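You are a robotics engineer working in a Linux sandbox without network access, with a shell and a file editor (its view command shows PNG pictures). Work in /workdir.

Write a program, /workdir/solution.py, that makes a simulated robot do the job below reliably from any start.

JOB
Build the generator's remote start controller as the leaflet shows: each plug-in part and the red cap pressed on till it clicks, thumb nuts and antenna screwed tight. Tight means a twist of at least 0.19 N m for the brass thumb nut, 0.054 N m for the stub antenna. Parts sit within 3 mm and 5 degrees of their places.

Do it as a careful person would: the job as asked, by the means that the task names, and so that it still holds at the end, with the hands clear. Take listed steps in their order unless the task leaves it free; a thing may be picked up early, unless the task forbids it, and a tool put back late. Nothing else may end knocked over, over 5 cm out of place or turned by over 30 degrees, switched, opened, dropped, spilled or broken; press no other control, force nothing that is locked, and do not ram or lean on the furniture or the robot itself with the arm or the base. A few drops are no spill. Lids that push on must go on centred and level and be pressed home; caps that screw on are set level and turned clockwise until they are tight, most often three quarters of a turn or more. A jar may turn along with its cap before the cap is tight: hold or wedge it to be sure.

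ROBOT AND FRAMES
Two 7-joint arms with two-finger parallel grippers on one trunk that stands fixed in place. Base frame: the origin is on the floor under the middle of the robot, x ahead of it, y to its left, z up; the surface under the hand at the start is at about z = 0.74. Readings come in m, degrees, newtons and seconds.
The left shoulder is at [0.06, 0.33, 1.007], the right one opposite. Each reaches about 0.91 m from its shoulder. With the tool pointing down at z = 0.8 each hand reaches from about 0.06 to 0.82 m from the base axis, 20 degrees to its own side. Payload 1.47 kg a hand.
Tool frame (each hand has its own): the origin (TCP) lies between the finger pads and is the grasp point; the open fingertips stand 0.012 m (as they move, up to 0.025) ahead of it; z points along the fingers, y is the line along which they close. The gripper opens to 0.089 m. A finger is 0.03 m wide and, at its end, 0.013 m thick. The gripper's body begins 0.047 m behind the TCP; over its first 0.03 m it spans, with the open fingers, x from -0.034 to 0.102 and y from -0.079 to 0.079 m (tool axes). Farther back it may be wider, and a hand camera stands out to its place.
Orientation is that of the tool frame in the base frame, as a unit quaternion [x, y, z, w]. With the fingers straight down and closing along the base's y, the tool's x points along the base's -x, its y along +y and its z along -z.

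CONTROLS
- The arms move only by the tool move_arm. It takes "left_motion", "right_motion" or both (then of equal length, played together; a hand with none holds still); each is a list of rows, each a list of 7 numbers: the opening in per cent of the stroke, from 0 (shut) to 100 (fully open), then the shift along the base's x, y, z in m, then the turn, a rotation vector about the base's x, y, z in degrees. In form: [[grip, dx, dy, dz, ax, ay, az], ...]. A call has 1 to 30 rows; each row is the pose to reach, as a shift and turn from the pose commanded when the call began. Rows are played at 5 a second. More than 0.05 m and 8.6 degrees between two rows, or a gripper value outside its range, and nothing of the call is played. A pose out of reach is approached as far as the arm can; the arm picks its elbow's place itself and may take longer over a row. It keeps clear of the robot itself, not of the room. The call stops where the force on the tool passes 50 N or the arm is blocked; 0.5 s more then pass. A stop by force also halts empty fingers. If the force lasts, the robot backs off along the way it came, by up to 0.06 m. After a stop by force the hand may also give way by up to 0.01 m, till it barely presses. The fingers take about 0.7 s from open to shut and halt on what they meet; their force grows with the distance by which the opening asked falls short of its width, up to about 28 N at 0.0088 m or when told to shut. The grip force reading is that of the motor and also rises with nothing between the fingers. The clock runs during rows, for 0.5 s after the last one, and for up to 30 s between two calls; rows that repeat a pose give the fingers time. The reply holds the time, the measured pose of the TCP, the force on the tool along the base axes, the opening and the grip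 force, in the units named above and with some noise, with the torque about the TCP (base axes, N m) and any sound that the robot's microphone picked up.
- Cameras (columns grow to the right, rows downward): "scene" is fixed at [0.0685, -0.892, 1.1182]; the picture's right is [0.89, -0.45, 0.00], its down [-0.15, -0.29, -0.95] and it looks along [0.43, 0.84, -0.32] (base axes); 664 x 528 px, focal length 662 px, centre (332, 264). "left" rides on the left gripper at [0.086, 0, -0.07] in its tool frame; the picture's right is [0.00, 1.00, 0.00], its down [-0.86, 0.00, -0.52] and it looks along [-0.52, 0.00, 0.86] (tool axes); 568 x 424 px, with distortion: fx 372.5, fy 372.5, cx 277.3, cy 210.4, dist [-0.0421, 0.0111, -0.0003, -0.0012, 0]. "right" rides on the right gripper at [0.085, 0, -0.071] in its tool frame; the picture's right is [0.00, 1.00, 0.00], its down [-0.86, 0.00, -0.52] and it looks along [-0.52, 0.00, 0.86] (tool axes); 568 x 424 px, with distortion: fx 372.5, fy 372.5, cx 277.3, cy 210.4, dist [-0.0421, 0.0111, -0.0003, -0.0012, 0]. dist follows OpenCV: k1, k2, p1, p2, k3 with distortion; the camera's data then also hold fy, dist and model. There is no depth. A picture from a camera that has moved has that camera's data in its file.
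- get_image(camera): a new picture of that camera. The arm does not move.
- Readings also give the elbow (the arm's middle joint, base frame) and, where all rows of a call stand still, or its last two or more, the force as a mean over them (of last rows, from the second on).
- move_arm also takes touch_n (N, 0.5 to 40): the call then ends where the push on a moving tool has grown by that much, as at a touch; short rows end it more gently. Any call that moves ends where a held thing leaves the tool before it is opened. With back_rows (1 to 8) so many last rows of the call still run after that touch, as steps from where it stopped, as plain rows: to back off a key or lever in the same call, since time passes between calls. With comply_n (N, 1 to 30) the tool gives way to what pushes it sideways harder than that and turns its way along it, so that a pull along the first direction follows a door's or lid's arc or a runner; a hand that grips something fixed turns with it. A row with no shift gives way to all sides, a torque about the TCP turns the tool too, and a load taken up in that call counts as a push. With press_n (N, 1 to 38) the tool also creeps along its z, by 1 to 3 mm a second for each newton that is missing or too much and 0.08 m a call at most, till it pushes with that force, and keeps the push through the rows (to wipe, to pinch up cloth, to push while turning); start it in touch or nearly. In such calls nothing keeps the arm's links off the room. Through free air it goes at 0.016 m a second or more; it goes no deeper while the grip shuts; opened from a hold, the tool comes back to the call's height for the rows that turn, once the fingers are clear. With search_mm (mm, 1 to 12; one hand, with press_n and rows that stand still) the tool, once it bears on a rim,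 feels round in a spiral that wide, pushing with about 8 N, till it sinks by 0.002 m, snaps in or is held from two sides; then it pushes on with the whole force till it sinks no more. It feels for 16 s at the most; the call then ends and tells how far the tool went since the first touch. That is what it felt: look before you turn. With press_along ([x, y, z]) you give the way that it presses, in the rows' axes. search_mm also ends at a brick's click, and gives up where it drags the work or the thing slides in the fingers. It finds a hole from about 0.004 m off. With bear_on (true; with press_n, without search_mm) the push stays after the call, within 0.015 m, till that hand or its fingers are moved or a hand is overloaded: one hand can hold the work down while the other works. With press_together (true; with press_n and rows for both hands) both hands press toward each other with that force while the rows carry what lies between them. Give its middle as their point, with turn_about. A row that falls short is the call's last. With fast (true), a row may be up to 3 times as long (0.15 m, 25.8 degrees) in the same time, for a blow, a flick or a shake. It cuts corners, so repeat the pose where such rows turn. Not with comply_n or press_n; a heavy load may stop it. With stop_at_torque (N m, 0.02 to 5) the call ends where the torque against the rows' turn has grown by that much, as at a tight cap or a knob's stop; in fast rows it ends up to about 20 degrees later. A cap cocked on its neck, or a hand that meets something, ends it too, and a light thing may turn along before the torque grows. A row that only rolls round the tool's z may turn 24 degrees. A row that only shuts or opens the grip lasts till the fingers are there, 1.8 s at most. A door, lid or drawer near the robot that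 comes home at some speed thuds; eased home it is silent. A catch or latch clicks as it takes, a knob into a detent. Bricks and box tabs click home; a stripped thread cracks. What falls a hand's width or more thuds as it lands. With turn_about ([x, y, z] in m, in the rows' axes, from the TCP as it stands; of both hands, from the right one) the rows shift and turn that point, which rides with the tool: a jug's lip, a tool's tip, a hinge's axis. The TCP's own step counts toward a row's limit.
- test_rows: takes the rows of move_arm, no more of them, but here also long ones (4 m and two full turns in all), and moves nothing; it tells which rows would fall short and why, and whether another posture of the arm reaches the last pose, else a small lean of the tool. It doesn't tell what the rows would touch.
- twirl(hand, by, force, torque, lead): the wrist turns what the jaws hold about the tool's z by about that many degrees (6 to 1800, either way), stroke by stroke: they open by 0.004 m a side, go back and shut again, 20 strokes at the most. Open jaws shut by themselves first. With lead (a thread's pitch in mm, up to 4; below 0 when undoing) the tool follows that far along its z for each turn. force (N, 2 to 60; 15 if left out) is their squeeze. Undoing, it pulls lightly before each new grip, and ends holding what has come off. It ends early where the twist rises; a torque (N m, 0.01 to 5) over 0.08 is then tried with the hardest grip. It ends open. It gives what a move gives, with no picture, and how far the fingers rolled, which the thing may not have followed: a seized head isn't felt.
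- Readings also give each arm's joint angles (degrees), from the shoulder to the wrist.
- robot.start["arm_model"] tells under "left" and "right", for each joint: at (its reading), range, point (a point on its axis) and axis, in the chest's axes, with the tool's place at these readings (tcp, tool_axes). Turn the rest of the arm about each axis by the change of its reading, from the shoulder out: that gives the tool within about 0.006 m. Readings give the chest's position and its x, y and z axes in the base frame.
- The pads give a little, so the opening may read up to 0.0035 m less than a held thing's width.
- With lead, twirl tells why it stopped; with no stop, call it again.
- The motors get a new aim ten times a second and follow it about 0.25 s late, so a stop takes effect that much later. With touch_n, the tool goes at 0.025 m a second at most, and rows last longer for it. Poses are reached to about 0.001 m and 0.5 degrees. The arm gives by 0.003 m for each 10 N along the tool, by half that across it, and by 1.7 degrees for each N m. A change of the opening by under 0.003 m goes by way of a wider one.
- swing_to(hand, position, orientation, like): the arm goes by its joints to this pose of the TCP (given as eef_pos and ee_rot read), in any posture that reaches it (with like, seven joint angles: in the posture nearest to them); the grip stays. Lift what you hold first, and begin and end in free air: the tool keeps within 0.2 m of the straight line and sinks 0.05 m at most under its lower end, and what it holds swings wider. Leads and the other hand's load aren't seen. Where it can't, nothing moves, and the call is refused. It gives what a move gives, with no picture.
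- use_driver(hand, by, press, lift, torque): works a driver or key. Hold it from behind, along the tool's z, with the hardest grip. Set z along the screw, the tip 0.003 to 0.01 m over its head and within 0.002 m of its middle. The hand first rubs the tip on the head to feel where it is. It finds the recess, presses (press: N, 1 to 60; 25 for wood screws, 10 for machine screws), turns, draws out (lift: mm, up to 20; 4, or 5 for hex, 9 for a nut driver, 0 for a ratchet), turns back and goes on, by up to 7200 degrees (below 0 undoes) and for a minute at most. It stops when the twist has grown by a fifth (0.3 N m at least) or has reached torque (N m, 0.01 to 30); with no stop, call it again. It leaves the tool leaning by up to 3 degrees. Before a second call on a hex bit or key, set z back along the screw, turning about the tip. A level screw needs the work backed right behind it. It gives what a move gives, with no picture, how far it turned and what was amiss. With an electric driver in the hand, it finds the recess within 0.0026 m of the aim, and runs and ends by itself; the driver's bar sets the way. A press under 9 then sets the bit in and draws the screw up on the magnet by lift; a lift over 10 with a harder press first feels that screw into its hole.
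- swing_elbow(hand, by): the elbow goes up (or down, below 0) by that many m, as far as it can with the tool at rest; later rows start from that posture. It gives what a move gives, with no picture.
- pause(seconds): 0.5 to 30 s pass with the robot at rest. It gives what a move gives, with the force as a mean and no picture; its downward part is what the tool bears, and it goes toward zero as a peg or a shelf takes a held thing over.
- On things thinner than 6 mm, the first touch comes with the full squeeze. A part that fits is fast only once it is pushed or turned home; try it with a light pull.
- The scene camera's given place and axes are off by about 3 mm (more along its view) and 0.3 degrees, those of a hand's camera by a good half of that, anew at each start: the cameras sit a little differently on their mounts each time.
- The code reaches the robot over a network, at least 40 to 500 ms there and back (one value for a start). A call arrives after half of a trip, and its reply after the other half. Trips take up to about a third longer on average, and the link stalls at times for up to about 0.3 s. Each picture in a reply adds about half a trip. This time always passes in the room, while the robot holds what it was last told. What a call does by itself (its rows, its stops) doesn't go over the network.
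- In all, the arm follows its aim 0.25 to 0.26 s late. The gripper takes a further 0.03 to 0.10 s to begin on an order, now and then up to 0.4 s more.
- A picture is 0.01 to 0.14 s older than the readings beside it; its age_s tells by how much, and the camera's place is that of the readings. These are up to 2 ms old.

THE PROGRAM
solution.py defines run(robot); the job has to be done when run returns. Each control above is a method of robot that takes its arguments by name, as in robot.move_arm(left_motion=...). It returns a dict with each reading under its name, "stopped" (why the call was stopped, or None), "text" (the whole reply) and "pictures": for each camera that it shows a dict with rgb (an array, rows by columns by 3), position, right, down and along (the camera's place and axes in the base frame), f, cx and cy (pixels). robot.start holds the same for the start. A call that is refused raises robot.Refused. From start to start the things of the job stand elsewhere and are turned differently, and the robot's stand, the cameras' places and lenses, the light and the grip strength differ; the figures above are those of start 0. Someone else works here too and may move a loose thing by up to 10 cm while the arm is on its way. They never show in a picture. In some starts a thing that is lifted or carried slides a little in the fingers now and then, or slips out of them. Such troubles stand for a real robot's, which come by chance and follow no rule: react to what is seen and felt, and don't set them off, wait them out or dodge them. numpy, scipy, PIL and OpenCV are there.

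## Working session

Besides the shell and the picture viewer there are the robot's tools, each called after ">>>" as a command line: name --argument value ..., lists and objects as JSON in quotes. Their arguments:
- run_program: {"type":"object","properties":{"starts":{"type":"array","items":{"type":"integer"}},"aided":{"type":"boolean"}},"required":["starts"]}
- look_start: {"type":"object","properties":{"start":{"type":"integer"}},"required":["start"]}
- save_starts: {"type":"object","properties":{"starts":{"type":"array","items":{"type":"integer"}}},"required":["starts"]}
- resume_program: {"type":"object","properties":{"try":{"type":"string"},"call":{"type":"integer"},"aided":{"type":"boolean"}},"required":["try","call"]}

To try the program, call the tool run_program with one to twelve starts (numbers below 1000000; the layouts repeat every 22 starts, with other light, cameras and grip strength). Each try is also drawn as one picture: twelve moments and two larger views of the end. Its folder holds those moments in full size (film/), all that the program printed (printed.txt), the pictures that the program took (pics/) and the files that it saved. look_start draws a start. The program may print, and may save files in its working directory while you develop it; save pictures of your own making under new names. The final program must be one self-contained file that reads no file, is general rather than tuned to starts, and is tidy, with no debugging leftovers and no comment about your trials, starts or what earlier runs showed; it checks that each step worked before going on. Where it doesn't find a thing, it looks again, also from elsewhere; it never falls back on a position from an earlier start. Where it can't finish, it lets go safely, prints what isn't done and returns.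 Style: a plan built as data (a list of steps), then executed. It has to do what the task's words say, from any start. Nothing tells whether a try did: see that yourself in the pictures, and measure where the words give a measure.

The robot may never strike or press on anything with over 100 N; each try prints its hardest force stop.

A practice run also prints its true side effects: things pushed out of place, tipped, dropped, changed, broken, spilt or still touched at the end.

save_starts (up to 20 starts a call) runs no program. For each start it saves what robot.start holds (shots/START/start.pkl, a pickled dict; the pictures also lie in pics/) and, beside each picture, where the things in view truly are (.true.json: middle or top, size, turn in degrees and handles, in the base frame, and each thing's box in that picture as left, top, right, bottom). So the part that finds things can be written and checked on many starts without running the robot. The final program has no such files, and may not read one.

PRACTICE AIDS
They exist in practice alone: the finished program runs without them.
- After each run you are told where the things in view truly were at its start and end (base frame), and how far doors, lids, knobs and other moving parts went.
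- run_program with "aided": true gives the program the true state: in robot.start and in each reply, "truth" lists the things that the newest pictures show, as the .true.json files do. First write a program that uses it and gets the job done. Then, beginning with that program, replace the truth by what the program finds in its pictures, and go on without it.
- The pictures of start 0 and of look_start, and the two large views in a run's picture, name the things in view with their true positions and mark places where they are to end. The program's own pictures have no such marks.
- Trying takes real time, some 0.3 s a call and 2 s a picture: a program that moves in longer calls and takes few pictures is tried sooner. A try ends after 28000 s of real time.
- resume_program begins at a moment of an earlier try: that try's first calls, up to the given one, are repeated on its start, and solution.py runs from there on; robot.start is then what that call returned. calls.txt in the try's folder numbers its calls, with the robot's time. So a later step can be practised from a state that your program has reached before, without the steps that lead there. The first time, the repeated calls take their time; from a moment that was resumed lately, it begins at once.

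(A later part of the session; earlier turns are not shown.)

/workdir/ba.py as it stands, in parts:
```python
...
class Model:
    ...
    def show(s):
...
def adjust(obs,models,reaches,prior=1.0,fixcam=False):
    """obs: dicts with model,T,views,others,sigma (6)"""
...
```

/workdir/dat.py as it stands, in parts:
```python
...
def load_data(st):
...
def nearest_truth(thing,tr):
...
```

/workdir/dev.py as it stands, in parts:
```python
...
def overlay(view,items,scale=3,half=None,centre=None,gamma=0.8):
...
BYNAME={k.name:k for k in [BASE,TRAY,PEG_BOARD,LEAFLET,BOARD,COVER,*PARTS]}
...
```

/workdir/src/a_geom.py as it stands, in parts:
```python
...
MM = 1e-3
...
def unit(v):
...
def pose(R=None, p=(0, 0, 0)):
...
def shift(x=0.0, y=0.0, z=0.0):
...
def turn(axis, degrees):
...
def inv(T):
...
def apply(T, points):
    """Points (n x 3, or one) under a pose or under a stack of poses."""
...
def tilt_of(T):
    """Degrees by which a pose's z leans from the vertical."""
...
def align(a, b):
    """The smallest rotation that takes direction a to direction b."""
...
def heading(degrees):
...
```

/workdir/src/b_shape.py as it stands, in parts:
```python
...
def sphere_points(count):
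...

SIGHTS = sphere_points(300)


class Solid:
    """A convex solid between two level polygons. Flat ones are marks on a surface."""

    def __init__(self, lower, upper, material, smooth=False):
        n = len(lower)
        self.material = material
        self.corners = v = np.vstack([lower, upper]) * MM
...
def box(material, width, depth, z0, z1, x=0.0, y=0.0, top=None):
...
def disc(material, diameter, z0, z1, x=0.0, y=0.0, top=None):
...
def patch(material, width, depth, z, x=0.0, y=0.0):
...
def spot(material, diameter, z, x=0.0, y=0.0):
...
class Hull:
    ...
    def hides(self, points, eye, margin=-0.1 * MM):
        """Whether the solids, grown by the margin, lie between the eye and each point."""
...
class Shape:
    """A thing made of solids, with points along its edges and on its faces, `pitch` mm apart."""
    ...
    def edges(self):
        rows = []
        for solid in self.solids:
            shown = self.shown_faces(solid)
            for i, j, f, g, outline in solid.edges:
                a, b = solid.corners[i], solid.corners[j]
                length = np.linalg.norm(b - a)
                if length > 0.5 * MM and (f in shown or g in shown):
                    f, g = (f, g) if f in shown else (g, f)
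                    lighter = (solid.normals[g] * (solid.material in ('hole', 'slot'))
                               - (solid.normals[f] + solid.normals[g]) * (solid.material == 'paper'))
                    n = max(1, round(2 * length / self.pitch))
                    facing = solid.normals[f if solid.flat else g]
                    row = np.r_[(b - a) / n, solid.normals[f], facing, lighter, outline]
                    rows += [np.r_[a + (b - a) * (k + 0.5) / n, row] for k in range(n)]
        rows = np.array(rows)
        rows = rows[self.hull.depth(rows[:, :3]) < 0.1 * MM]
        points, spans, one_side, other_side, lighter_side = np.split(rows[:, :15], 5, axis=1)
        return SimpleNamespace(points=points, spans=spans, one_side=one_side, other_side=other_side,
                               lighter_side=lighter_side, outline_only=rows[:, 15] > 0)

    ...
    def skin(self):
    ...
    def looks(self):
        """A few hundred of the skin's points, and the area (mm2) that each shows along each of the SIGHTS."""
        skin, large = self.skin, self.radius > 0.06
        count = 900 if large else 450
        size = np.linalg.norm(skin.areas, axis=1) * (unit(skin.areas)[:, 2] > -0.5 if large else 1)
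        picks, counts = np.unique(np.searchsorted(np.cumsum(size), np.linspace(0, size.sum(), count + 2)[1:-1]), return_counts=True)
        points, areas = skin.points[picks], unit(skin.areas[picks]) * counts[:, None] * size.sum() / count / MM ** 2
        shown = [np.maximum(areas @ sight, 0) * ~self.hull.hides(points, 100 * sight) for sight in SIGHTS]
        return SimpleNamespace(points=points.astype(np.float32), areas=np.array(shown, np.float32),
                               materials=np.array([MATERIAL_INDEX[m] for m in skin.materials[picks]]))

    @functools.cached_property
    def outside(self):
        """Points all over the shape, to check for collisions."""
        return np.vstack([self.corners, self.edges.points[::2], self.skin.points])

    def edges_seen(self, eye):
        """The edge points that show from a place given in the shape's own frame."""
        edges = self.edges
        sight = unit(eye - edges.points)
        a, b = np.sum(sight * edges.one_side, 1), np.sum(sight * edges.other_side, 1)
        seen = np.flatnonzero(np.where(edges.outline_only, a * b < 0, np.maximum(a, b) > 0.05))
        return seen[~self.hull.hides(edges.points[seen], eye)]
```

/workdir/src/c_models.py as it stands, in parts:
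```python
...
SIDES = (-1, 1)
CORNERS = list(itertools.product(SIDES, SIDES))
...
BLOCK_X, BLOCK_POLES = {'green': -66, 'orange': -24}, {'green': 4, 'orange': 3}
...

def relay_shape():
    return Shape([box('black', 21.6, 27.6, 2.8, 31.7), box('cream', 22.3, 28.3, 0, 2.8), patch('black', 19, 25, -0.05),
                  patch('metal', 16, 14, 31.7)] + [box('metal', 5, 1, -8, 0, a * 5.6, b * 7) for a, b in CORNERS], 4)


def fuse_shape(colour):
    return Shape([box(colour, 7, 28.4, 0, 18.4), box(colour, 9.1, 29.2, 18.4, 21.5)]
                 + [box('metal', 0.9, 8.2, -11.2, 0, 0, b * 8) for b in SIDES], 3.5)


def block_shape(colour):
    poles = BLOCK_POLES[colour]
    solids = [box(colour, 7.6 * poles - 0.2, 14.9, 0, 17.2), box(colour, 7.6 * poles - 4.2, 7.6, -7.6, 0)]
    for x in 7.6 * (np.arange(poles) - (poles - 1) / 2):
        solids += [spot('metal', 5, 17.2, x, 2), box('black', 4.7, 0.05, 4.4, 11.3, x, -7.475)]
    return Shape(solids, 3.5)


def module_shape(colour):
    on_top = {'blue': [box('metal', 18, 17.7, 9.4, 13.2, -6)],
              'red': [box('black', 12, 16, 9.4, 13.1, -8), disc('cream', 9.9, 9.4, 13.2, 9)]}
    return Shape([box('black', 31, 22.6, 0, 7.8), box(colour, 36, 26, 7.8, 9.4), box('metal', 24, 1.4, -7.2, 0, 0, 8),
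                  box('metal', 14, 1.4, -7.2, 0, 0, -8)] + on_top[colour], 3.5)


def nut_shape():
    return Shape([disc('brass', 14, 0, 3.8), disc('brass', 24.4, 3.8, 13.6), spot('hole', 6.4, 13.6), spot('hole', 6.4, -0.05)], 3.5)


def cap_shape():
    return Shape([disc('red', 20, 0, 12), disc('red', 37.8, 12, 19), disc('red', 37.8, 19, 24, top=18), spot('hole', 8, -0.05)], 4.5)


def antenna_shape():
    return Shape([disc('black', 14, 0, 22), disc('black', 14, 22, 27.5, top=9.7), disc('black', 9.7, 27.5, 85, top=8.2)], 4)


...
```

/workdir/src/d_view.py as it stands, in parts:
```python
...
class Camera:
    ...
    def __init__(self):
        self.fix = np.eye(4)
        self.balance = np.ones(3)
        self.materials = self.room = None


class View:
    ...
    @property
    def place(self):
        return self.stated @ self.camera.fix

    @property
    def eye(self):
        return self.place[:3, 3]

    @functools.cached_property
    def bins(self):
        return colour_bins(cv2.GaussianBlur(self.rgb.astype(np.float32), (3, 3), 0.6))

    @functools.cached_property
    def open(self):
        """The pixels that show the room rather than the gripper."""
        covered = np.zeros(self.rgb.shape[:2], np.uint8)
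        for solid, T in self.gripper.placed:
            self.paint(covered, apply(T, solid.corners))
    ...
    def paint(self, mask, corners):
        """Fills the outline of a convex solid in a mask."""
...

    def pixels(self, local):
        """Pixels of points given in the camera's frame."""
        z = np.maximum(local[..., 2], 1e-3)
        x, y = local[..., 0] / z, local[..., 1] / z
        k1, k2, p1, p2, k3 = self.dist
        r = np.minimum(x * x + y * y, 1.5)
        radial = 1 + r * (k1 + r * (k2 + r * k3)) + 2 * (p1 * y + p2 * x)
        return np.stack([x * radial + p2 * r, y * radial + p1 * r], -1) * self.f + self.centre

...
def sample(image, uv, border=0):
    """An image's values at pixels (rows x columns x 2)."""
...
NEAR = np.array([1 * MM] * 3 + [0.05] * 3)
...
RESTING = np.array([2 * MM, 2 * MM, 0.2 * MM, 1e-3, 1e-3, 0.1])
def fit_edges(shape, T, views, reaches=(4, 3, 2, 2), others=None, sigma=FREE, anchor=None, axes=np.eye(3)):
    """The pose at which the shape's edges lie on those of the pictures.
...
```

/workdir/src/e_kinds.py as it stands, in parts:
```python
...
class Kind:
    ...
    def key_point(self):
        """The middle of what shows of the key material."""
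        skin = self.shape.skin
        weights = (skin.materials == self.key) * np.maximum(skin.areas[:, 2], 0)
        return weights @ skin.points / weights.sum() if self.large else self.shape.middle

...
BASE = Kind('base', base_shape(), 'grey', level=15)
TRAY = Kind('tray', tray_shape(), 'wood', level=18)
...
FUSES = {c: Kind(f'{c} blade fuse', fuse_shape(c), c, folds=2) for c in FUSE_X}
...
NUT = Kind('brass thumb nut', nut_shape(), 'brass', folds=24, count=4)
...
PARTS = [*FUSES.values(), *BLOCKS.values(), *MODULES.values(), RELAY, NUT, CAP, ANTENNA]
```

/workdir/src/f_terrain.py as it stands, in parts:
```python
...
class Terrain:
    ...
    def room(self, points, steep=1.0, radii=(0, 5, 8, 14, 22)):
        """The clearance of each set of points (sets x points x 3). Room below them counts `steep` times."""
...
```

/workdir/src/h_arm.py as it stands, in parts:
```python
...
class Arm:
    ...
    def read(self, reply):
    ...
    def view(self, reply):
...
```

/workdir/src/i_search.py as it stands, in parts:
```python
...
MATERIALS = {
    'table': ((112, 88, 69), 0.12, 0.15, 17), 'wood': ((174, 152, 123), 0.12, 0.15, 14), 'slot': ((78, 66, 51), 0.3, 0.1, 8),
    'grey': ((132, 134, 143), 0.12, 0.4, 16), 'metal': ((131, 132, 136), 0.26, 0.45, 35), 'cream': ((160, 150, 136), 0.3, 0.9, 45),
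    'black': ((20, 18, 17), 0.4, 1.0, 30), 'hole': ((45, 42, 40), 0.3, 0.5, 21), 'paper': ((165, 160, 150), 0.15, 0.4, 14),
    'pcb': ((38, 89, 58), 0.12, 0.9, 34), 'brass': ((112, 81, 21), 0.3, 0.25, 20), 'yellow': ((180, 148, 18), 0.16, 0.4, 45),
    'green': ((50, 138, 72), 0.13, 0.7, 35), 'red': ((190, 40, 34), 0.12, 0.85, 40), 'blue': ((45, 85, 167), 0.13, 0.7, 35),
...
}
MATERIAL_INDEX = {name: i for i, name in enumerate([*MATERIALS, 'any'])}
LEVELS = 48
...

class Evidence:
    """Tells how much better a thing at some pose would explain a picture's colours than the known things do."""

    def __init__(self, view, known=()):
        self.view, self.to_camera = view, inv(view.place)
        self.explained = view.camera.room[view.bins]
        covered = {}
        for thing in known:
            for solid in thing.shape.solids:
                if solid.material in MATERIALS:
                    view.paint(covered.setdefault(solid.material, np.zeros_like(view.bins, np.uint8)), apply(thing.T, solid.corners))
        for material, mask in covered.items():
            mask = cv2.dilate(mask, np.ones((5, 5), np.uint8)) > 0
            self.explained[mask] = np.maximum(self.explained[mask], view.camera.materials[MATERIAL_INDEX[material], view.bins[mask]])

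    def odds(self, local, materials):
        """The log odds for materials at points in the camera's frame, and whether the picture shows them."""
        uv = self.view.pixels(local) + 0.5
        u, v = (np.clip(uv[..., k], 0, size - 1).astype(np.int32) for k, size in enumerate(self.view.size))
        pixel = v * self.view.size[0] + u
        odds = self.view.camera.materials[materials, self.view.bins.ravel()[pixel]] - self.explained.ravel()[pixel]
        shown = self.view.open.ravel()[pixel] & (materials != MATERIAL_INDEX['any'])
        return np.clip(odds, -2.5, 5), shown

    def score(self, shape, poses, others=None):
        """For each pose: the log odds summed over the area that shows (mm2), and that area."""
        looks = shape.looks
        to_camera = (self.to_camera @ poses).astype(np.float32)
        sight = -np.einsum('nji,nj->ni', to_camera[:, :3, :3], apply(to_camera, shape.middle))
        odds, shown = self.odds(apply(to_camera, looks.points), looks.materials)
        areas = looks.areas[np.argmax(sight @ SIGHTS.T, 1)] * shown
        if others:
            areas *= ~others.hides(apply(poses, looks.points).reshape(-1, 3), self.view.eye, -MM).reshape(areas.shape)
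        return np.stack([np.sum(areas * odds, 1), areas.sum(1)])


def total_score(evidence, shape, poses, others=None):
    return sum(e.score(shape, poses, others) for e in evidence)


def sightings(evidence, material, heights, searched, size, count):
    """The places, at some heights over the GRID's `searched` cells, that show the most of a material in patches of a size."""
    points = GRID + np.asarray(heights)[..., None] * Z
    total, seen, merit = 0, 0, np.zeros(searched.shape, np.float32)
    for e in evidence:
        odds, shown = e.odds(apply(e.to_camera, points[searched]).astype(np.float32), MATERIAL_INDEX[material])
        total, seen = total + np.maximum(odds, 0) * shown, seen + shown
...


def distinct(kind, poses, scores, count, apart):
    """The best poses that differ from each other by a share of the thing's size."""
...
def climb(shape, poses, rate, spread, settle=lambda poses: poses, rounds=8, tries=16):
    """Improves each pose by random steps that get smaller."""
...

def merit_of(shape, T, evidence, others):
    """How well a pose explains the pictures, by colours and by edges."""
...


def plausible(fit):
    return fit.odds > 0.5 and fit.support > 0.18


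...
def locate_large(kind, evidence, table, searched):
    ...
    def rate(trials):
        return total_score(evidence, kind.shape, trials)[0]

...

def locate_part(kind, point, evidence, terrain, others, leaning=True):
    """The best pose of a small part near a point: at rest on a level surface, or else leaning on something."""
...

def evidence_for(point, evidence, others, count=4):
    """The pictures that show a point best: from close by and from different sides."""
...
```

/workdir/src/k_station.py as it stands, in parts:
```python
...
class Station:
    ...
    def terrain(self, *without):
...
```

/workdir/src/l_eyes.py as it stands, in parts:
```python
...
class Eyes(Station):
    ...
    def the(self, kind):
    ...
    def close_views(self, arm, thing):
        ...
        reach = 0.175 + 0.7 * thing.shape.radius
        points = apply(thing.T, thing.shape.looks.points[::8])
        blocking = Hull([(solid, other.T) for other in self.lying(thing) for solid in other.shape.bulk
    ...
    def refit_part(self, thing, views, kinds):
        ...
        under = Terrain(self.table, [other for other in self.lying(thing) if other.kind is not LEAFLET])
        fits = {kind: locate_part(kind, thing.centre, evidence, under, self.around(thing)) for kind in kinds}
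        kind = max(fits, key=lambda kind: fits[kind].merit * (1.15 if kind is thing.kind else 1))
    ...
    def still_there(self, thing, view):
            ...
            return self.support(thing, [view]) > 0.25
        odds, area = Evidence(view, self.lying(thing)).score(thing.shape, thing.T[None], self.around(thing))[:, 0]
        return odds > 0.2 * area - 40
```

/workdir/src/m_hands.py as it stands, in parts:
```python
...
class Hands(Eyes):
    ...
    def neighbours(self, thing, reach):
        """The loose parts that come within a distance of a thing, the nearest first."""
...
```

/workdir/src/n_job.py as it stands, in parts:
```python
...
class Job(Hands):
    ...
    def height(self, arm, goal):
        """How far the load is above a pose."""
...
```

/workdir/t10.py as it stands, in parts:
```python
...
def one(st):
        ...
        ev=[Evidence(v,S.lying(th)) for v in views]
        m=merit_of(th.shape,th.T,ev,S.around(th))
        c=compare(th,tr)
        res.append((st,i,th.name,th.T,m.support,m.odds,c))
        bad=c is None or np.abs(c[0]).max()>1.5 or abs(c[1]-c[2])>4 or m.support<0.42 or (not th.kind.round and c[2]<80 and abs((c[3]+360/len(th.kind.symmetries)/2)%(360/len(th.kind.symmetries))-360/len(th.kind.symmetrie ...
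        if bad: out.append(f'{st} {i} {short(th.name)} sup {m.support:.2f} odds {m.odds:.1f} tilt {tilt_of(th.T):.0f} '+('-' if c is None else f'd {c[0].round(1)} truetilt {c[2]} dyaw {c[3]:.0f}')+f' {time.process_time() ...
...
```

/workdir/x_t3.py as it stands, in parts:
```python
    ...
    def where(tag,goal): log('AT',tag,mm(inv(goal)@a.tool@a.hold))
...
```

View /workdir/v/a.jpg

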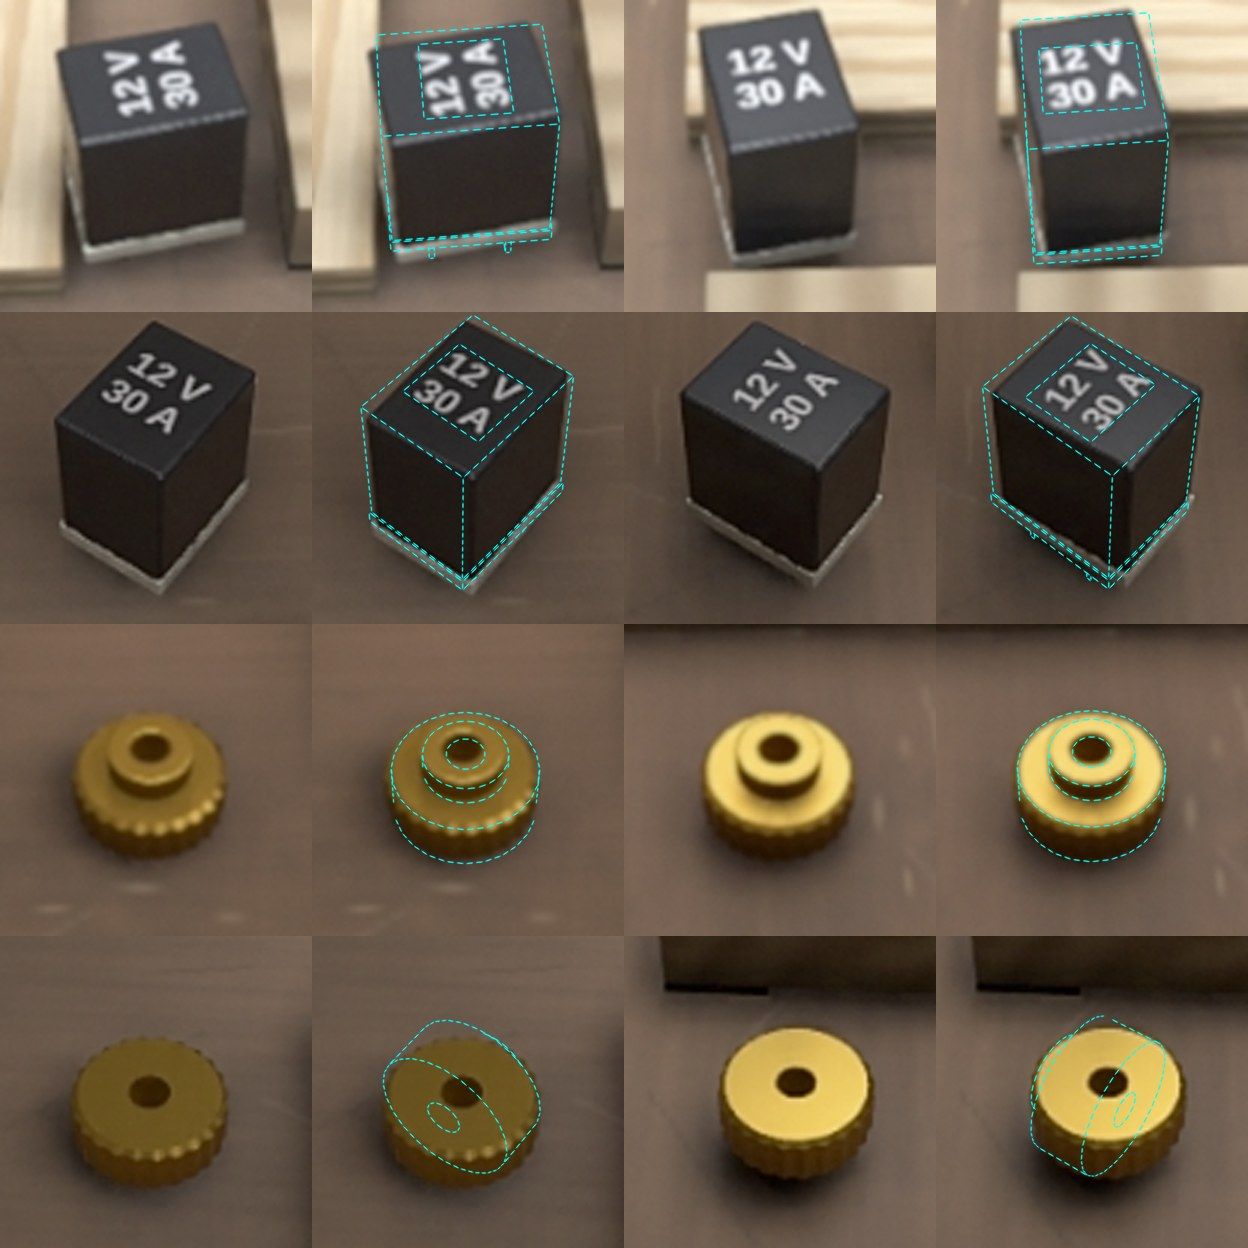

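```bash
cd /workdir; cat ba.py; python3 - <<'E'
import pickle,glob,collections
S=collections.defaultdict(set)
for f in glob.glob('runs/020_*/data.pkl'):
    for n,tr in pickle.load(open(f,'rb'))['truths']:
        for t in tr: S[t['name']].add(tuple(t['size']))
for k,v in S.items(): print(k,v)
E
```

```text
# bundle adjustment of the models' sizes (development only)
exec(open('dev.py').read())
_s=open('src/b_shape.py').read().replace("lighter, outline]","lighter, outline, self.solids.index(solid)]").replace("outline_only=rows[:, 15] > 0","outline_only=rows[:, 15] > 0, solid=rows[:, 16].astype(int)")
_ns=dict(globals()); exec(_s,_ns); Shape=_ns['Shape']
exec(open('src/d_view.py').read().replace("SimpleNamespace(points=apply(place, local),","SimpleNamespace(seen=seen, points=apply(place, local),").split('def sample')[1].join(['def sample','']))
class Model:
    def __init__(s,kind):
        s.kind=kind; s.shape=Shape(kind.shape.solids,kind.shape.pitch/MM); s.keys={}; s.map=[]
        for so in s.shape.solids:
            lo,hi=so.corners.min(0)/MM,so.corners.max(0)/MM; c=(lo+hi)/2; d=hi-lo
            mat='col' if so.material in('yellow','green','red','blue') and kind is BOARD and d[1]<3 else so.material
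            g=(mat,*d.round(1)[:2].tolist(),round(lo[2],1),round(hi[2],1)); rnd=len(so.corners)>8
            k=lambda *a:s.keys.setdefault(g+a,len(s.keys))
            sg=lambda v:0 if abs(v)<0.01 else np.sign(v)
            s.map.append([(k('x',round(abs(c[0]),1)),sg(c[0])),(k('y',round(abs(c[1]),1)),sg(c[1])),(k('w'),1),(k('w' if rnd else 'd'),1),(k('z0' if d[2]>0.1 else 'z1'),1),(k('z1'),1)])
        s.total=np.zeros(len(s.keys)); s.info=0*s.total
    def disp(s,P,idx):
        D=np.zeros((len(P),3,len(s.keys)))
        for i in np.unique(idx):
            m=idx==i; so=s.shape.solids[i]; lo,hi=so.corners.min(0),so.corners.max(0); u=(P[m]-lo)/(hi-lo); M=s.map[i]
            for (j,sg),ax,val in zip(M,(0,1,0,1,2,2),(1,1,u[:,0]-0.5,u[:,1]-0.5,1-u[:,2],u[:,2])): D[m,ax,j]+=sg*val
        return D
    def update(s,step):
        new=[]
        for i,so in enumerate(s.shape.solids):
            c=(so.corners+s.disp(so.corners,np.full(len(so.corners),i))@step)/MM; n=len(c)//2
            if so.flat:
                ax=np.argmin(np.ptp(so.corners,axis=0)); c[:,ax]=c[:,ax].mean()+(so.corners[:,ax]-so.corners[:,ax].mean())/MM
            new.append(_ns['Solid'](c[:n],c[n:],so.material,n>4))
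        s.shape=Shape(new,s.shape.pitch/MM); s.total+=step
    def show(s):
        print('==',s.kind.name); G={}
        for k,j in s.keys.items():
            g,a=k[:5],k[5:]; v0={'w':g[1],'d':g[2],'z0':g[3],'z1':g[4]}.get(a[0],a[-1])
            if s.info[j]>30: G.setdefault(g,[]).append(f'{a[0]} {v0}>{v0+s.total[j]/MM:.2f}')
        for g,v in G.items(): print('  ',g[0],', '.join(v))
def adjust(obs,models,reaches,prior=1.0,fixcam=False):
    """obs: dicts with model,T,views,others,sigma (6)"""
    cams=list(dict.fromkeys(v.camera for o in obs for v in o['views']))
    off={}; n=0
    for m in models: off[m]=n; n+=len(m.keys)
    for c in cams: off[c]=n; n+=6
    for o in obs: o['o']=n; n+=6; o.setdefault('T0',o['T'])
    for it,reach in enumerate(reaches):
        H=np.zeros((n,n)); g=np.zeros(n); sup=np.zeros(2)
        for o in obs:
            m=o['model']; T=o['T']
            for v in o['views']:
                a=edge_matches(m.shape,T,v,abs(reach),o.get('others'))
                if not a: continue
                D=m.disp(m.shape.edges.points[a.seen],m.shape.edges.solid[a.seen])
                pc=pose_columns(a,v,T[:3,3])
                J=np.hstack([np.einsum('ni,nik->nk',pc[:,:3]@T[:3,:3],D),-a.pull,-np.cross(a.local,a.pull),pc])
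                sl=np.r_[off[m]+np.arange(len(m.keys)),off[v.camera]+np.arange(6),o['o']+np.arange(6)]
                H[np.ix_(sl,sl)]+=J.T@(J*a.weight[:,None]); g[sl]+=J.T@(a.weight*a.miss)
                sup+=np.sum(a.length*a.strength*np.exp(-0.5*(a.miss/0.8)**2)),a.length.sum()
        def pri(i,sig,want):
            sl=i+np.arange(len(sig)); H[sl,sl]+=1/np.asarray(sig)**2; g[sl]+=want/np.asarray(sig)**2
        for m in models:
            m.info=np.diag(H)[off[m]:off[m]+len(m.keys)]*MM**2
            sig=np.full(len(m.keys),prior*MM*0.3 if reach>0 else 1e-7)
            for k,j in m.keys.items():
                if k[5]=='z0' and k[3]==0 and m.kind.large: sig[j]=1e-7
            pri(off[m],sig,-m.total)
        for c in cams: pri(off[c],[1e-7]*6 if fixcam else [0.001]*3+[0.002]*3,0 if fixcam else step_between(c.fix,np.eye(4)))
        for o in obs: pri(o['o'],o['sigma'],step_between(o['T'],o['T0']))
        st=np.linalg.solve(H,g)
        for m in models: m.update(st[off[m]:off[m]+len(m.keys)]*(1.5 if reach>0 and it<len(reaches)-2 else 1))
        for c in cams: c.fix=c.fix@nudge(np.eye(4),st[off[c]:off[c]+6])
        for o in obs: o['T']=nudge(o['T'],st[o['o']:o['o']+6])
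        print(reach,round(sup[0]/sup[1],3),end='; ',flush=True)
    print()
circuit board {(0.2, 0.14, 0.03)}
clear cover {(0.324, 0.169, 0.09)}
cube relay {(0.022, 0.028, 0.04)}
yellow blade fuse {(0.009, 0.03, 0.033)}
green blade fuse {(0.009, 0.03, 0.033)}
red blade fuse {(0.009, 0.03, 0.033)}
blue blade fuse {(0.009, 0.03, 0.033)}
green terminal block {(0.03, 0.015, 0.026)}
orange terminal block {(0.023, 0.015, 0.026)}
blue wireless module {(0.036, 0.026, 0.021)}
red timer module {(0.036, 0.026, 0.021)}
stub antenna {(0.014, 0.014, 0.085)}
red mushroom cap {(0.038, 0.038, 0.024)}
brass thumb nut {(0.025, 0.025, 0.015)}
```

```bash
cd /workdir; cp -r src old/src_021; python3 - <<'E'
import re
def sub(f,a,b,n=1):
    s=open(f).read(); assert s.count(a)>=1,(f,a); open(f,'w').write(s.replace(a,b) if n==0 else s.replace(a,b,n))
f='src/b_shape.py'
s=open(f).read()
i=s.index("        points, areas = skin.points[picks]"); j=s.index("    @functools.cached_property\n    def outside")
s=s[:i]+'''        points, areas = skin.points[picks], unit(skin.areas[picks]) * counts[:, None] * size.sum() / count / MM ** 2
        order, areas = nonzero_first([np.maximum(areas @ sight, 0) * ~self.hull.hides(points, 100 * sight) for sight in SIGHTS])
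        return SimpleNamespace(points=points.astype(np.float32)[order], areas=areas,
                               materials=np.array([MATERIAL_INDEX[m] for m in skin.materials[picks]], np.int8)[order])

    @functools.cached_property
    def lines(self):
        """The edges' points, and the length (mm) that each shows along each of the SIGHTS."""
        spans = self.edges.spans
        lengths = np.zeros((len(SIGHTS), len(spans)))
        for row, sight in zip(lengths, SIGHTS):
            seen = self.edges_seen(100 * sight)
            row[seen] = np.linalg.norm(np.cross(spans[seen], sight), axis=1) / MM
        order, lengths = nonzero_first(lengths)
        return SimpleNamespace(points=self.edges.points.astype(np.float32)[order], spans=spans.astype(np.float32)[order], lengths=lengths)

'''+s[j:]
s=s.replace('''SIGHTS = sphere_points(300)
''','''SIGHTS = sphere_points(300)


def nonzero_first(table):
    """The columns of each row's nonzero values, and those values, padded to equal length."""
    table = np.array(table, np.float32)
    order = np.argsort(-table, 1)[:, :(table > 0).sum(1).max()]
    return order, np.take_along_axis(table, order, 1)
''')
s=s.replace("                if length > 0.5 * MM and (f in shown or g in shown):","                if length > 0.5 * MM and (f in shown or g in shown) and solid.material != 'print':")
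s=s.replace('''A few hundred of the skin's points, and the area (mm2) that each shows along each of the SIGHTS.''','''A few hundred of the skin's points, and the area (mm2) that each shows along each of the SIGHTS.''')
open(f,'w').write(s)
sub('src/c_models.py',"patch('metal', 16, 14, 31.7)","patch('print', 16, 14, 31.7)")
sub('src/l_eyes.py',"thing.shape.looks.points[::8]","thing.shape.skin.points[::1 + len(thing.shape.skin.points) // 60]")
f='src/d_view.py'
sub(f,"self.materials = self.room = None","self.materials = self.room = self.rays = None")
sub(f,'''    def pixels(self, local):''','''    def depths(self, things):
        """How far along the camera's axis each pixel meets one of the things."""
        if self.camera.rays is None:
            grid = (np.stack(np.meshgrid(*map(np.arange, self.size)), -1) - self.centre) / self.f
            flat = cv2.undistortPoints(grid.reshape(-1, 1, 2), np.eye(3), np.array(self.dist)).reshape(grid.shape)
            self.camera.rays = np.dstack([flat, np.ones(grid.shape[:2])]).astype(np.float32)
        depths = np.full(self.rgb.shape[:2], 9, np.float32)
        for thing in things:
            T = inv(self.place) @ thing.T
            for solid in thing.shape.opaque:
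                uv = self.pixels(apply(T, solid.corners))
                (u0, v0), (u1, v1) = np.clip([uv.min(0), uv.max(0) + 2], 0, self.size).astype(int)
                normals = solid.normals @ T[:3, :3].T
                slopes = np.einsum('nk,vuk->nvu', normals.astype(np.float32), self.camera.rays[v0:v1, u0:u1]) + np.float32(1e-9)
                meets = np.float32(solid.offsets + normals @ T[:3, 3])[:, None, None] / slopes
                enters, leaves = np.where(slopes < 0, meets, 0).max(0), np.where(slopes > 0, meets, 9).min(0)
                np.minimum(depths[v0:v1, u0:u1], np.where(enters < leaves, enters, 9), out=depths[v0:v1, u0:u1])
        return depths

    def edge_field(self):
        """The picture's edges, thinned: their strength in the direction of twice their angle."""
        image = cv2.GaussianBlur(self.rgb.astype(np.float32), None, 0.7)
        x, y = (cv2.Sobel(image, -1, *order, scale=1 / 8) for order in ((1, 0), (0, 1)))
        field = np.dstack([np.sum(x * x - y * y, 2), np.sum(2 * x * y, 2)])
        power, angle = np.linalg.norm(field, axis=2), np.arctan2(field[..., 1], field[..., 0]) / 2
        uv, across = np.stack(np.meshgrid(*map(np.arange, self.size)), -1), np.dstack([np.cos(angle), np.sin(angle)])
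        ridge = (power >= sample(power, uv + across)) & (power > sample(power, uv - across))
        return field * (ridge / (power + np.float32(6 ** 2)))[..., None]

    def pixels(self, local):''')
f='src/i_search.py'
s=open(f).read()
s=s.replace("enumerate([*MATERIALS, 'any'])}","enumerate([*MATERIALS, 'any'])} | {'print': len(MATERIALS)}")
i=s.index("class Evidence:"); j=s.index("def sightings")
s=s[:i]+'''class Evidence:
    """Tells how much better a thing at some pose would explain a picture than the known things do."""

    def __init__(self, view, known=()):
        self.view, self.to_camera, self.fields = view, inv(view.place), {}
        self.depths = np.where(view.open, view.depths(known) + 2 * MM, 0).ravel()
        explained, covered = view.camera.room[view.bins], {}
        for thing in known:
            for solid in thing.shape.solids:
                if solid.material in MATERIALS:
                    view.paint(covered.setdefault(solid.material, np.zeros_like(view.bins, np.uint8)), apply(thing.T, solid.corners))
        for material, mask in covered.items():
            mask = cv2.dilate(mask, np.ones((5, 5), np.uint8)) > 0
            explained[mask] = np.maximum(explained[mask], view.camera.materials[MATERIAL_INDEX[material], view.bins[mask]])
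        self.explained = explained.ravel()

    def find(self, local):
        """Where points in the camera's frame are in the picture, the numbers of those pixels, and whether they show."""
        uv = self.view.pixels(local)
        u, v = (np.clip(uv[..., k] + 0.5, 0, size - 1).astype(np.int32) for k, size in enumerate(self.view.size))
        pixel = v * self.view.size[0] + u
        return uv, pixel, local[..., 2] < self.depths[pixel]

    def odds(self, local, materials):
        """The log odds for materials at points in the camera's frame, and whether the picture shows them."""
        _, pixel, shown = self.find(local)
        odds = self.view.camera.materials[materials, self.view.bins.ravel()[pixel]] - self.explained[pixel]
        return np.clip(odds, -2.5, 5), shown & (materials != MATERIAL_INDEX['any'])

    def seen_from(self, shape, poses):
        """The poses in the camera's frame, and along which of the SIGHTS each is seen."""
        local = (self.to_camera @ poses).astype(np.float32)
        return local, np.argmin(np.einsum('nji,nj->ni', local[:, :3, :3], apply(local, shape.middle)) @ SIGHTS.T, 1)

    def colours(self, shape, poses):
        """For each pose: the log odds summed over the area that shows (mm2), and that area."""
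        looks, (local, sight) = shape.looks, self.seen_from(shape, poses)
        odds, shown = self.odds(apply(local, looks.points[sight]), looks.materials[sight])
        areas = looks.areas[sight] * shown
        return np.stack([np.sum(areas * odds, 1), areas.sum(1)])

    def edges(self, shape, poses, blur):
        """For each pose: the length (mm) of its edges that the picture confirms within `blur` pixels, and that it should show."""
        if blur not in self.fields:
            self.fields[blur] = cv2.GaussianBlur(self.view.edge_field(), None, blur) * (2.5 * blur)
        lines, (local, sight) = shape.lines, self.seen_from(shape, poses)
        points, spans = apply(local, lines.points[sight]), lines.spans[sight] @ local[:, :3, :3].transpose(0, 2, 1)
        uv, _, shown = self.find(points)
        x, y = (spans[..., k] * points[..., 2] - points[..., k] * spans[..., 2] for k in (0, 1))
        field = sample(self.fields[blur], uv)
        found = np.clip((field[..., 0] * (y * y - x * x) - field[..., 1] * 2 * x * y) / (x * x + y * y + 1e-20), -0.3, 1)
        lengths = lines.lengths[sight] * shown
        return np.stack([np.sum(lengths * found, 1), lengths.sum(1)])


def colour_merit(evidence, shape, poses):
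    return sum(e.colours(shape, poses)[0] for e in evidence)


def full_merit(evidence, shape, poses, blur):
    """How well each pose explains the pictures, by colours and by edges."""
    found, total = sum(e.edges(shape, poses, blur) for e in evidence)
    return colour_merit(evidence, shape, poses) + 14 * (found - 0.25 * total)


'''+s[j:]
s=s.replace("return total_score(evidence, kind.shape, trials)[0]","return colour_merit(evidence, kind.shape, trials)")
i=s.index("def merit_of"); j=s.index("def plausible")
s=s[:i]+'''def assess(shape, T, evidence):
    """How well a pose explains the pictures: in all, by colours, and by the share of its edges that show."""
    odds, area = sum(e.colours(shape, T[None]) for e in evidence)[:, 0]
    found, total = sum(e.edges(shape, T[None], 1) for e in evidence)[:, 0]
    return SimpleNamespace(T=T, merit=full_merit(evidence, shape, T[None], 1)[0], odds=odds / (area + 100), area=area, support=found / (total + 10))


'''+s[j:]
i=s.index("def locate_part"); j=s.index("def evidence_for")
s=s[:i]+'''def locate_part(kind, point, evidence, terrain, others, thorough=True):
    """The best pose of a small part near a point: at rest on a level surface, or else leaning on something."""
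    shape, views = kind.shape, [e.view for e in evidence]
    feet = np.vstack([shape.corners, shape.edges.points[::8]])

    def settle(poses, floating=False):
        points, middles = apply(poses, feet), apply(poses, shape.middle)[:, None]
        sink = (terrain.height(points - 1.5 * MM * unit(points - middles)) - points[..., 2]).max(1)
        poses[:, 2, 3] += np.maximum(sink - 2 * MM, 0) if floating else sink
        return poses

    def placed(orientations, points):
        return np.array([shift(*point) @ T @ shift(*-kind.key_point) for T in orientations for point in points])

    def search(poses, count, spread, floating):
        scores = full_merit(evidence, shape, settle(poses, floating), 3)
        for blur, size, kept, apart in ((3, 1, count, 0.4), (1, 0.3, count // 2, 0.15)):
            poses, scores = climb(shape, distinct(kind, poses, scores, kept, apart), lambda trials: full_merit(evidence, shape, trials, blur),
                                  size * spread, lambda trials: settle(trials, floating), 10 if floating else 6)
        poses = [*distinct(kind, poses, scores, 3, 0.1)]
        poses += [fit_edges(shape, T, views, (2, 2, 2), others, NEAR if floating else RESTING) for T in poses]
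        return max((assess(shape, T, evidence) for T in poses), key=lambda fit: fit.merit)

    yaws = [turn(Z, yaw) for yaw in range(0, 360, 15)]
    resting = [yaw @ rest for rest in kind.rests for yaw in (yaws[:1] if kind.round and abs(rest[2, 2]) > 0.99 else yaws)]
    offsets = [0 * X] + [radius * MM * heading(a) for radius, count in ((5, 6), (10, 10))[:1 + thorough] for a in np.arange(count) * 360 / count]
    at_rest = search(placed(resting, point + offsets), 24 if thorough else 10, np.r_[3 * MM, 3 * MM, 0, 0, 0, 0.15], False)
    if not thorough:
        return at_rest
    any_way, leaning = [pose(R) for R in Rotation.random(2000, 0).as_matrix()], at_rest
    for _ in range(2):
        poses = np.vstack([placed(any_way, [apply(leaning.T, kind.key_point)]), [leaning.T]])
        leaning = search(poses, 24, np.r_[[2.5 * MM] * 3, [0.15] * 3], True)
    around = apply(leaning.T, shape.middle) + [radius * heading(a) for a in range(0, 360, 30) for radius in (0, shape.radius / 2, shape.radius)]
    doubt = 0.25 if np.ptp(terrain.height(around, 5)) > 2 * MM else 0.6
    return leaning if leaning.merit - doubt * leaning.area > at_rest.merit else at_rest


'''+s[j:]
open(f,'w').write(s)
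f='src/e_kinds.py'
sub(f,"* np.maximum(skin.areas[:, 2], 0)\n        return weights @ skin.points / weights.sum() if self.large else self.shape.middle","* (np.maximum(skin.areas[:, 2], 0) if self.large else np.linalg.norm(skin.areas, axis=1))\n        return weights @ skin.points / weights.sum()")
f='src/l_eyes.py'
sub(f,"locate_part(kind, thing.centre, evidence","locate_part(kind, apply(thing.T, thing.kind.key_point), evidence")
sub(f,".score(thing.shape, thing.T[None], self.around(thing))[:, 0]",".colours(thing.shape, thing.T[None])[:, 0]")
sub('t10.py',"m=merit_of(th.shape,th.T,ev,S.around(th))","m=assess(th.shape,th.T,ev)")
sub('t10.py',"bad=c is None or","if th.kind is NUT and c is not None and np.abs(c[0]).max()>30: c=None\n        bad=(tilt_of(th.T)>1 or m.support<0.42) if c is None else")
E
time python3 t10.py 110 111 112 113 114 115 116
```

```text
111 16 rtm sup 0.32 odds 1.9 tilt 16 d [-1.8  2.2  3.7] truetilt 0 dyaw 11 6s
111 8 cr sup 0.55 odds 2.8 tilt 2 d [0.2 0.1 0.1] truetilt 0 dyaw 177 4s
111 7 bwm sup 0.51 odds 2.7 tilt 0 d [0.5 0.4 0.2] truetilt 0 dyaw -3 4s
111 20 btn sup 0.60 odds 2.6 tilt 29 - 2s
111 17 btn sup 0.56 odds 3.4 tilt 14 - 2s
111 15 btn sup 0.59 odds 3.1 tilt 3 - 2s
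110 18 btn sup 0.51 odds 3.4 tilt 4 - 2s
110 23 btn sup 0.57 odds 2.2 tilt 3 - 2s
110 20 btn sup 0.61 odds 2.6 tilt 9 - 2s
112 20 btn sup 0.58 odds 3.3 tilt 6 - 2s
112 23 btn sup 0.53 odds 2.2 tilt 3 - 2s
113 22 gtb sup 0.46 odds 3.3 tilt 5 d [-0.2 -0.3  1.4] truetilt 0 dyaw -1 4s
113 19 btn sup 0.57 odds 2.8 tilt 3 - 2s
115 20 btn sup 0.62 odds 3.2 tilt 6 - 2s
115 18 btn sup 0.52 odds 2.1 tilt 180 - 2s
115 23 btn sup 0.48 odds 3.5 tilt 49 - 2s
114 21 btn sup 0.54 odds 3.4 tilt 5 - 2s
116 20 btn sup 0.62 odds 2.9 tilt 5 - 2s
116 19 btn sup 0.56 odds 3.1 tilt 2 - 2s
116 22 btn sup 0.58 odds 2.6 tilt 3 - 2s
real	4m41.313s
user	8m3.714s
sys	0m13.528s
```

```bash
cd /workdir; sed -i "s/spot('metal', 5, 17.2, x, 2)/disc('metal', 5, 17.2, 18.2, x, 2)/" src/c_models.py
sed -i "s/^exec(open('dev.py').read())/exec(open('dat.py').read())/" ba.py
cat > t12.py <<'E'
exec(open('ba.py').read())
res=pickle.load(open('insp_res.pkl','rb'))
models={k:Model(k) for k in PARTS}
for grp in (FUSES,):
    for k in grp.values(): models[k]=models[FUSES['red']]
obs=[]
for st in sorted({r[0] for r in res}):
    S,V,D=load_data(st)
    for r in res:
        if r[0]==st: S.things[r[1]].T=r[3]
    for _,i,name,T,sup,odds,c in [r for r in res if r[0]==st]:
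        k=BYNAME[name]
        if sup<0.42: continue
        sigma=np.array([5e-3]*3+[0.1]*3)
        low=apply(T,k.shape.corners)[:,2].min()
        for rest in k.rests:
            d=rest[2,:3]; tw=[(s[:3,:3]@d) for s in k.symmetries]; d=max(tw,key=lambda d:d@T[2,:3])
            if d@T[2,:3]>0.99 and abs(low-0.74)<0.002 and not (k.round and abs(d[2])<0.9):
                c0=apply(T,k.shape.middle); T=shift(*c0)@pose(align(T[:3,:3]@d,Z)@T[:3,:3])@shift(*-k.shape.middle)
                T[2,3]+=0.74-apply(T,k.shape.corners)[:,2].min()
                sigma=np.array([5e-3,5e-3,1e-5,1e-4,1e-4,0.1])
        pics=[p for j,p,_ in D['looks'] if j==i][0]
        obs.append(dict(model=models[k],T=T,views=[V[p] for p in pics],others=S.around(S.things[i]),sigma=sigma))
    del V
ms=list(dict.fromkeys(models.values()))
adjust(obs,ms,[-2,3,3,3,2,2,2,2,2],prior=1.5,fixcam=True)
for m in ms: m.show()
E
time python3 t12.py
```

```text
-2 0.57; 3 0.572; 3 0.617; 3 0.655; 2 0.673; 2 0.671; 2 0.675; 2 0.678; 2 0.671; 
== red blade fuse
   red w 7.0>6.36, d 28.4>28.45, z0 0.0>1.28, z1 18.4>18.48
   red w 9.1>8.19, d 29.2>28.87, z0 18.4>19.48, z1 21.5>22.75
   metal y 8.0>8.00, w 0.9>0.28, d 8.2>7.93, z0 -11.2>-9.69, z1 0.0>-0.32
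== green terminal block
   green w 30.2>29.92, d 14.9>14.60, z0 0.0>1.09, z1 17.2>18.45
   green w 26.2>25.65, d 7.6>7.30, z0 -7.6>-6.26, z1 0.0>0.59
   metal x 11.4>11.36, y 2.0>2.06, w 5.0>3.78, z1 18.2>19.35, x 3.8>3.81
   black x 11.4>11.40, y 7.5>7.40, w 4.7>4.86, d 0.1>0.05, z0 4.4>5.56, z1 11.3>12.65, x 3.8>3.81
== orange terminal block
   orange w 22.6>22.36, d 14.9>14.62, z0 0.0>0.69, z1 17.2>18.09
   orange w 18.6>18.09, d 7.6>7.07, z0 -7.6>-6.80, z1 0.0>0.48
   metal x 7.6>7.52, y 2.0>2.22, w 5.0>4.02, z0 17.2>18.51, z1 18.2>19.00
   black x 7.6>7.65, y 7.5>7.41, w 4.7>4.82, d 0.1>0.05, z0 4.4>5.22, z1 11.3>12.25
== blue wireless module
   black w 31.0>29.63, d 22.6>22.62, z0 0.0>0.13, z1 7.8>7.22
   blue w 36.0>35.91, d 26.0>26.02, z1 9.4>9.85
   metal y 8.0>8.67, w 24.0>23.85, d 1.4>0.18, z0 -7.2>-5.99, z1 0.0>-0.65
   metal y 8.0>7.72, d 1.4>1.88, z0 -7.2>-6.32
   metal x 6.0>5.01, w 18.0>18.71, d 17.7>17.70, z0 9.4>10.16, z1 13.2>13.73
== red timer module
   black w 31.0>29.78, d 22.6>22.93, z0 0.0>0.15, z1 7.8>8.16
   red w 36.0>35.74, d 26.0>25.88, z0 7.8>8.04, z1 9.4>9.78
   metal y 8.0>8.10, w 24.0>24.00, d 1.4>0.83, z0 -7.2>-6.84, z1 0.0>0.15
   metal y 8.0>7.52, z0 -7.2>-7.28, z1 0.0>-0.26
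   black x 8.0>8.01, w 12.0>11.87, d 16.0>15.95, z0 9.4>10.29, z1 13.1>13.73
   cream x 9.0>8.97, w 9.9>9.77, z1 13.2>13.61
== cube relay
   black w 21.6>20.78, d 27.6>27.26, z1 31.7>31.83
   cream w 22.3>21.53, d 28.3>27.92, z0 0.0>-0.80, z1 2.8>3.49
   metal x 5.6>5.47, y 7.0>7.00, w 5.0>4.43, d 1.0>1.22, z0 -8.0>-7.61
== brass thumb nut
   brass w 14.0>13.39, z0 0.0>-0.57, z1 3.8>3.97
   brass w 24.4>24.33, z0 3.8>4.92, z1 13.6>14.33
   hole w 6.4>6.53, z1 13.6>14.58
   hole w 6.4>6.65, z1 0.0>-1.04
== red mushroom cap
   red w 37.8>37.50, z0 12.0>12.06, z1 19.0>19.67
   red w 37.8>37.42, z0 19.0>19.72, z1 24.0>24.31
== stub antenna
   black w 14.0>13.67, z0 0.0>0.87
   black w 14.0>14.05
   black w 9.7>9.53, z1 85.0>84.14
real	0m22.276s
user	0m21.437s
sys	0m0.816s
```

```bash
cd /workdir; python3 - <<'E'
f='src/c_models.py'; s=open(f).read()
i=s.index("def relay_shape"); j=s.index("def antenna_shape")
s=s[:i]+'''def relay_shape():
    return Shape([box('black', 21, 27.3, 3.3, 31.9), box('cream', 21.8, 28, 0, 3.3), patch('black', 19, 25, -0.05),
                  patch('print', 16, 14, 31.9)] + [box('metal', 4.6, 1, -8, 0, a * 5.5, b * 7) for a, b in CORNERS], 4)


def fuse_shape(colour):
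    return Shape([box(colour, 6.6, 28.5, 0, 18.2), box(colour, 8.6, 29.1, 18.2, 21.6)]
                 + [box('metal', 0.8, 8, -11.1, 0, 0, b * 8) for b in SIDES], 3.5)


def block_shape(colour):
    poles = BLOCK_POLES[colour]
    solids = [box(colour, 7.6 * poles - 0.4, 14.7, 0, 17.8), box(colour, 7.6 * poles - 4.6, 7.3, -8, 0)]
    for x in 7.6 * (np.arange(poles) - (poles - 1) / 2):
        solids += [spot('metal', 4.5, 18.4, x, 2.1), box('hole', 4.8, 0.05, 5, 12, x, -7.375)]
    return Shape(solids, 3.5)


def module_shape(colour):
    on_top = {'blue': [box('metal', 18.4, 17.8, 9.7, 13.6, -5.2)],
              'red': [box('black', 12, 16, 9.7, 13.6, -8), disc('cream', 9.8, 9.7, 13.5, 9)]}
    return Shape([box('black', 30, 22.8, 0, 7.9), box(colour, 35.9, 26, 7.9, 9.7), box('metal', 24, 1.2, -7.3, 0, 0, 8),
                  box('metal', 14, 1.2, -7.3, 0, 0, -8)] + on_top[colour], 3.5)


def nut_shape():
    return Shape([disc('brass', 13.6, 0, 4.7), disc('brass', 24.4, 4.7, 14.4), spot('hole', 6.5, 14.4), spot('hole', 6.5, -0.05)], 3.5)


def cap_shape():
    return Shape([disc('red', 20, 0, 12), disc('red', 37.6, 12, 19.6), disc('red', 37.6, 19.6, 24.2, top=18), spot('hole', 8, -0.05)], 4.5)


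'''+s[j:]
s=s.replace("spot('metal', 4.5, 18.4, x, 2.1)","disc('metal', 4.8, 17.8, 18.7, x, 2.1, top=3.8)")
open(f,'w').write(s)
E
python3 - <<'E'
exec(open('/workdir/dat.py').read())
S,V,D=load_data(111)
i,pics,tr=[l for l in D['looks'] if l[0]==16][0]; th=S.things[16]
print(nearest_truth(th,tr),th.centre)
for t in S.neighbours(th,0.03): print(t.name,t.centre,tilt_of(t.T),nearest_truth(t,tr))
print(apply(inv(S.the(BASE).T),th.centre))
cv2.imwrite('v/a.jpg',np.hstack([overlay(V[k],[(t.shape,t.T) for t in S.things if np.linalg.norm(t.centre-th.centre)<0.08 or t.kind in(BASE,TRAY)],2.5,120,th.centre) for k in pics]))
E
```

```text
{'name': 'red timer module', 'centre': [0.358, -0.252, 0.75], 'size': [0.036, 0.026, 0.021], 'yaw': 99.0, 'tilt': 0, 'foot_top_z': [0.74, 0.761]} [ 0.358 -0.252  0.751]
green blade fuse [ 0.368 -0.232  0.755] 89.99880779780993 {'name': 'green blade fuse', 'centre': [0.379, -0.234, 0.752], 'size': [0.009, 0.03, 0.033], 'yaw': -169.0, 'tilt': 46, 'foot_top_z': [0.737, 0.766]}
[ 0.302 -0.137  0.011]
```

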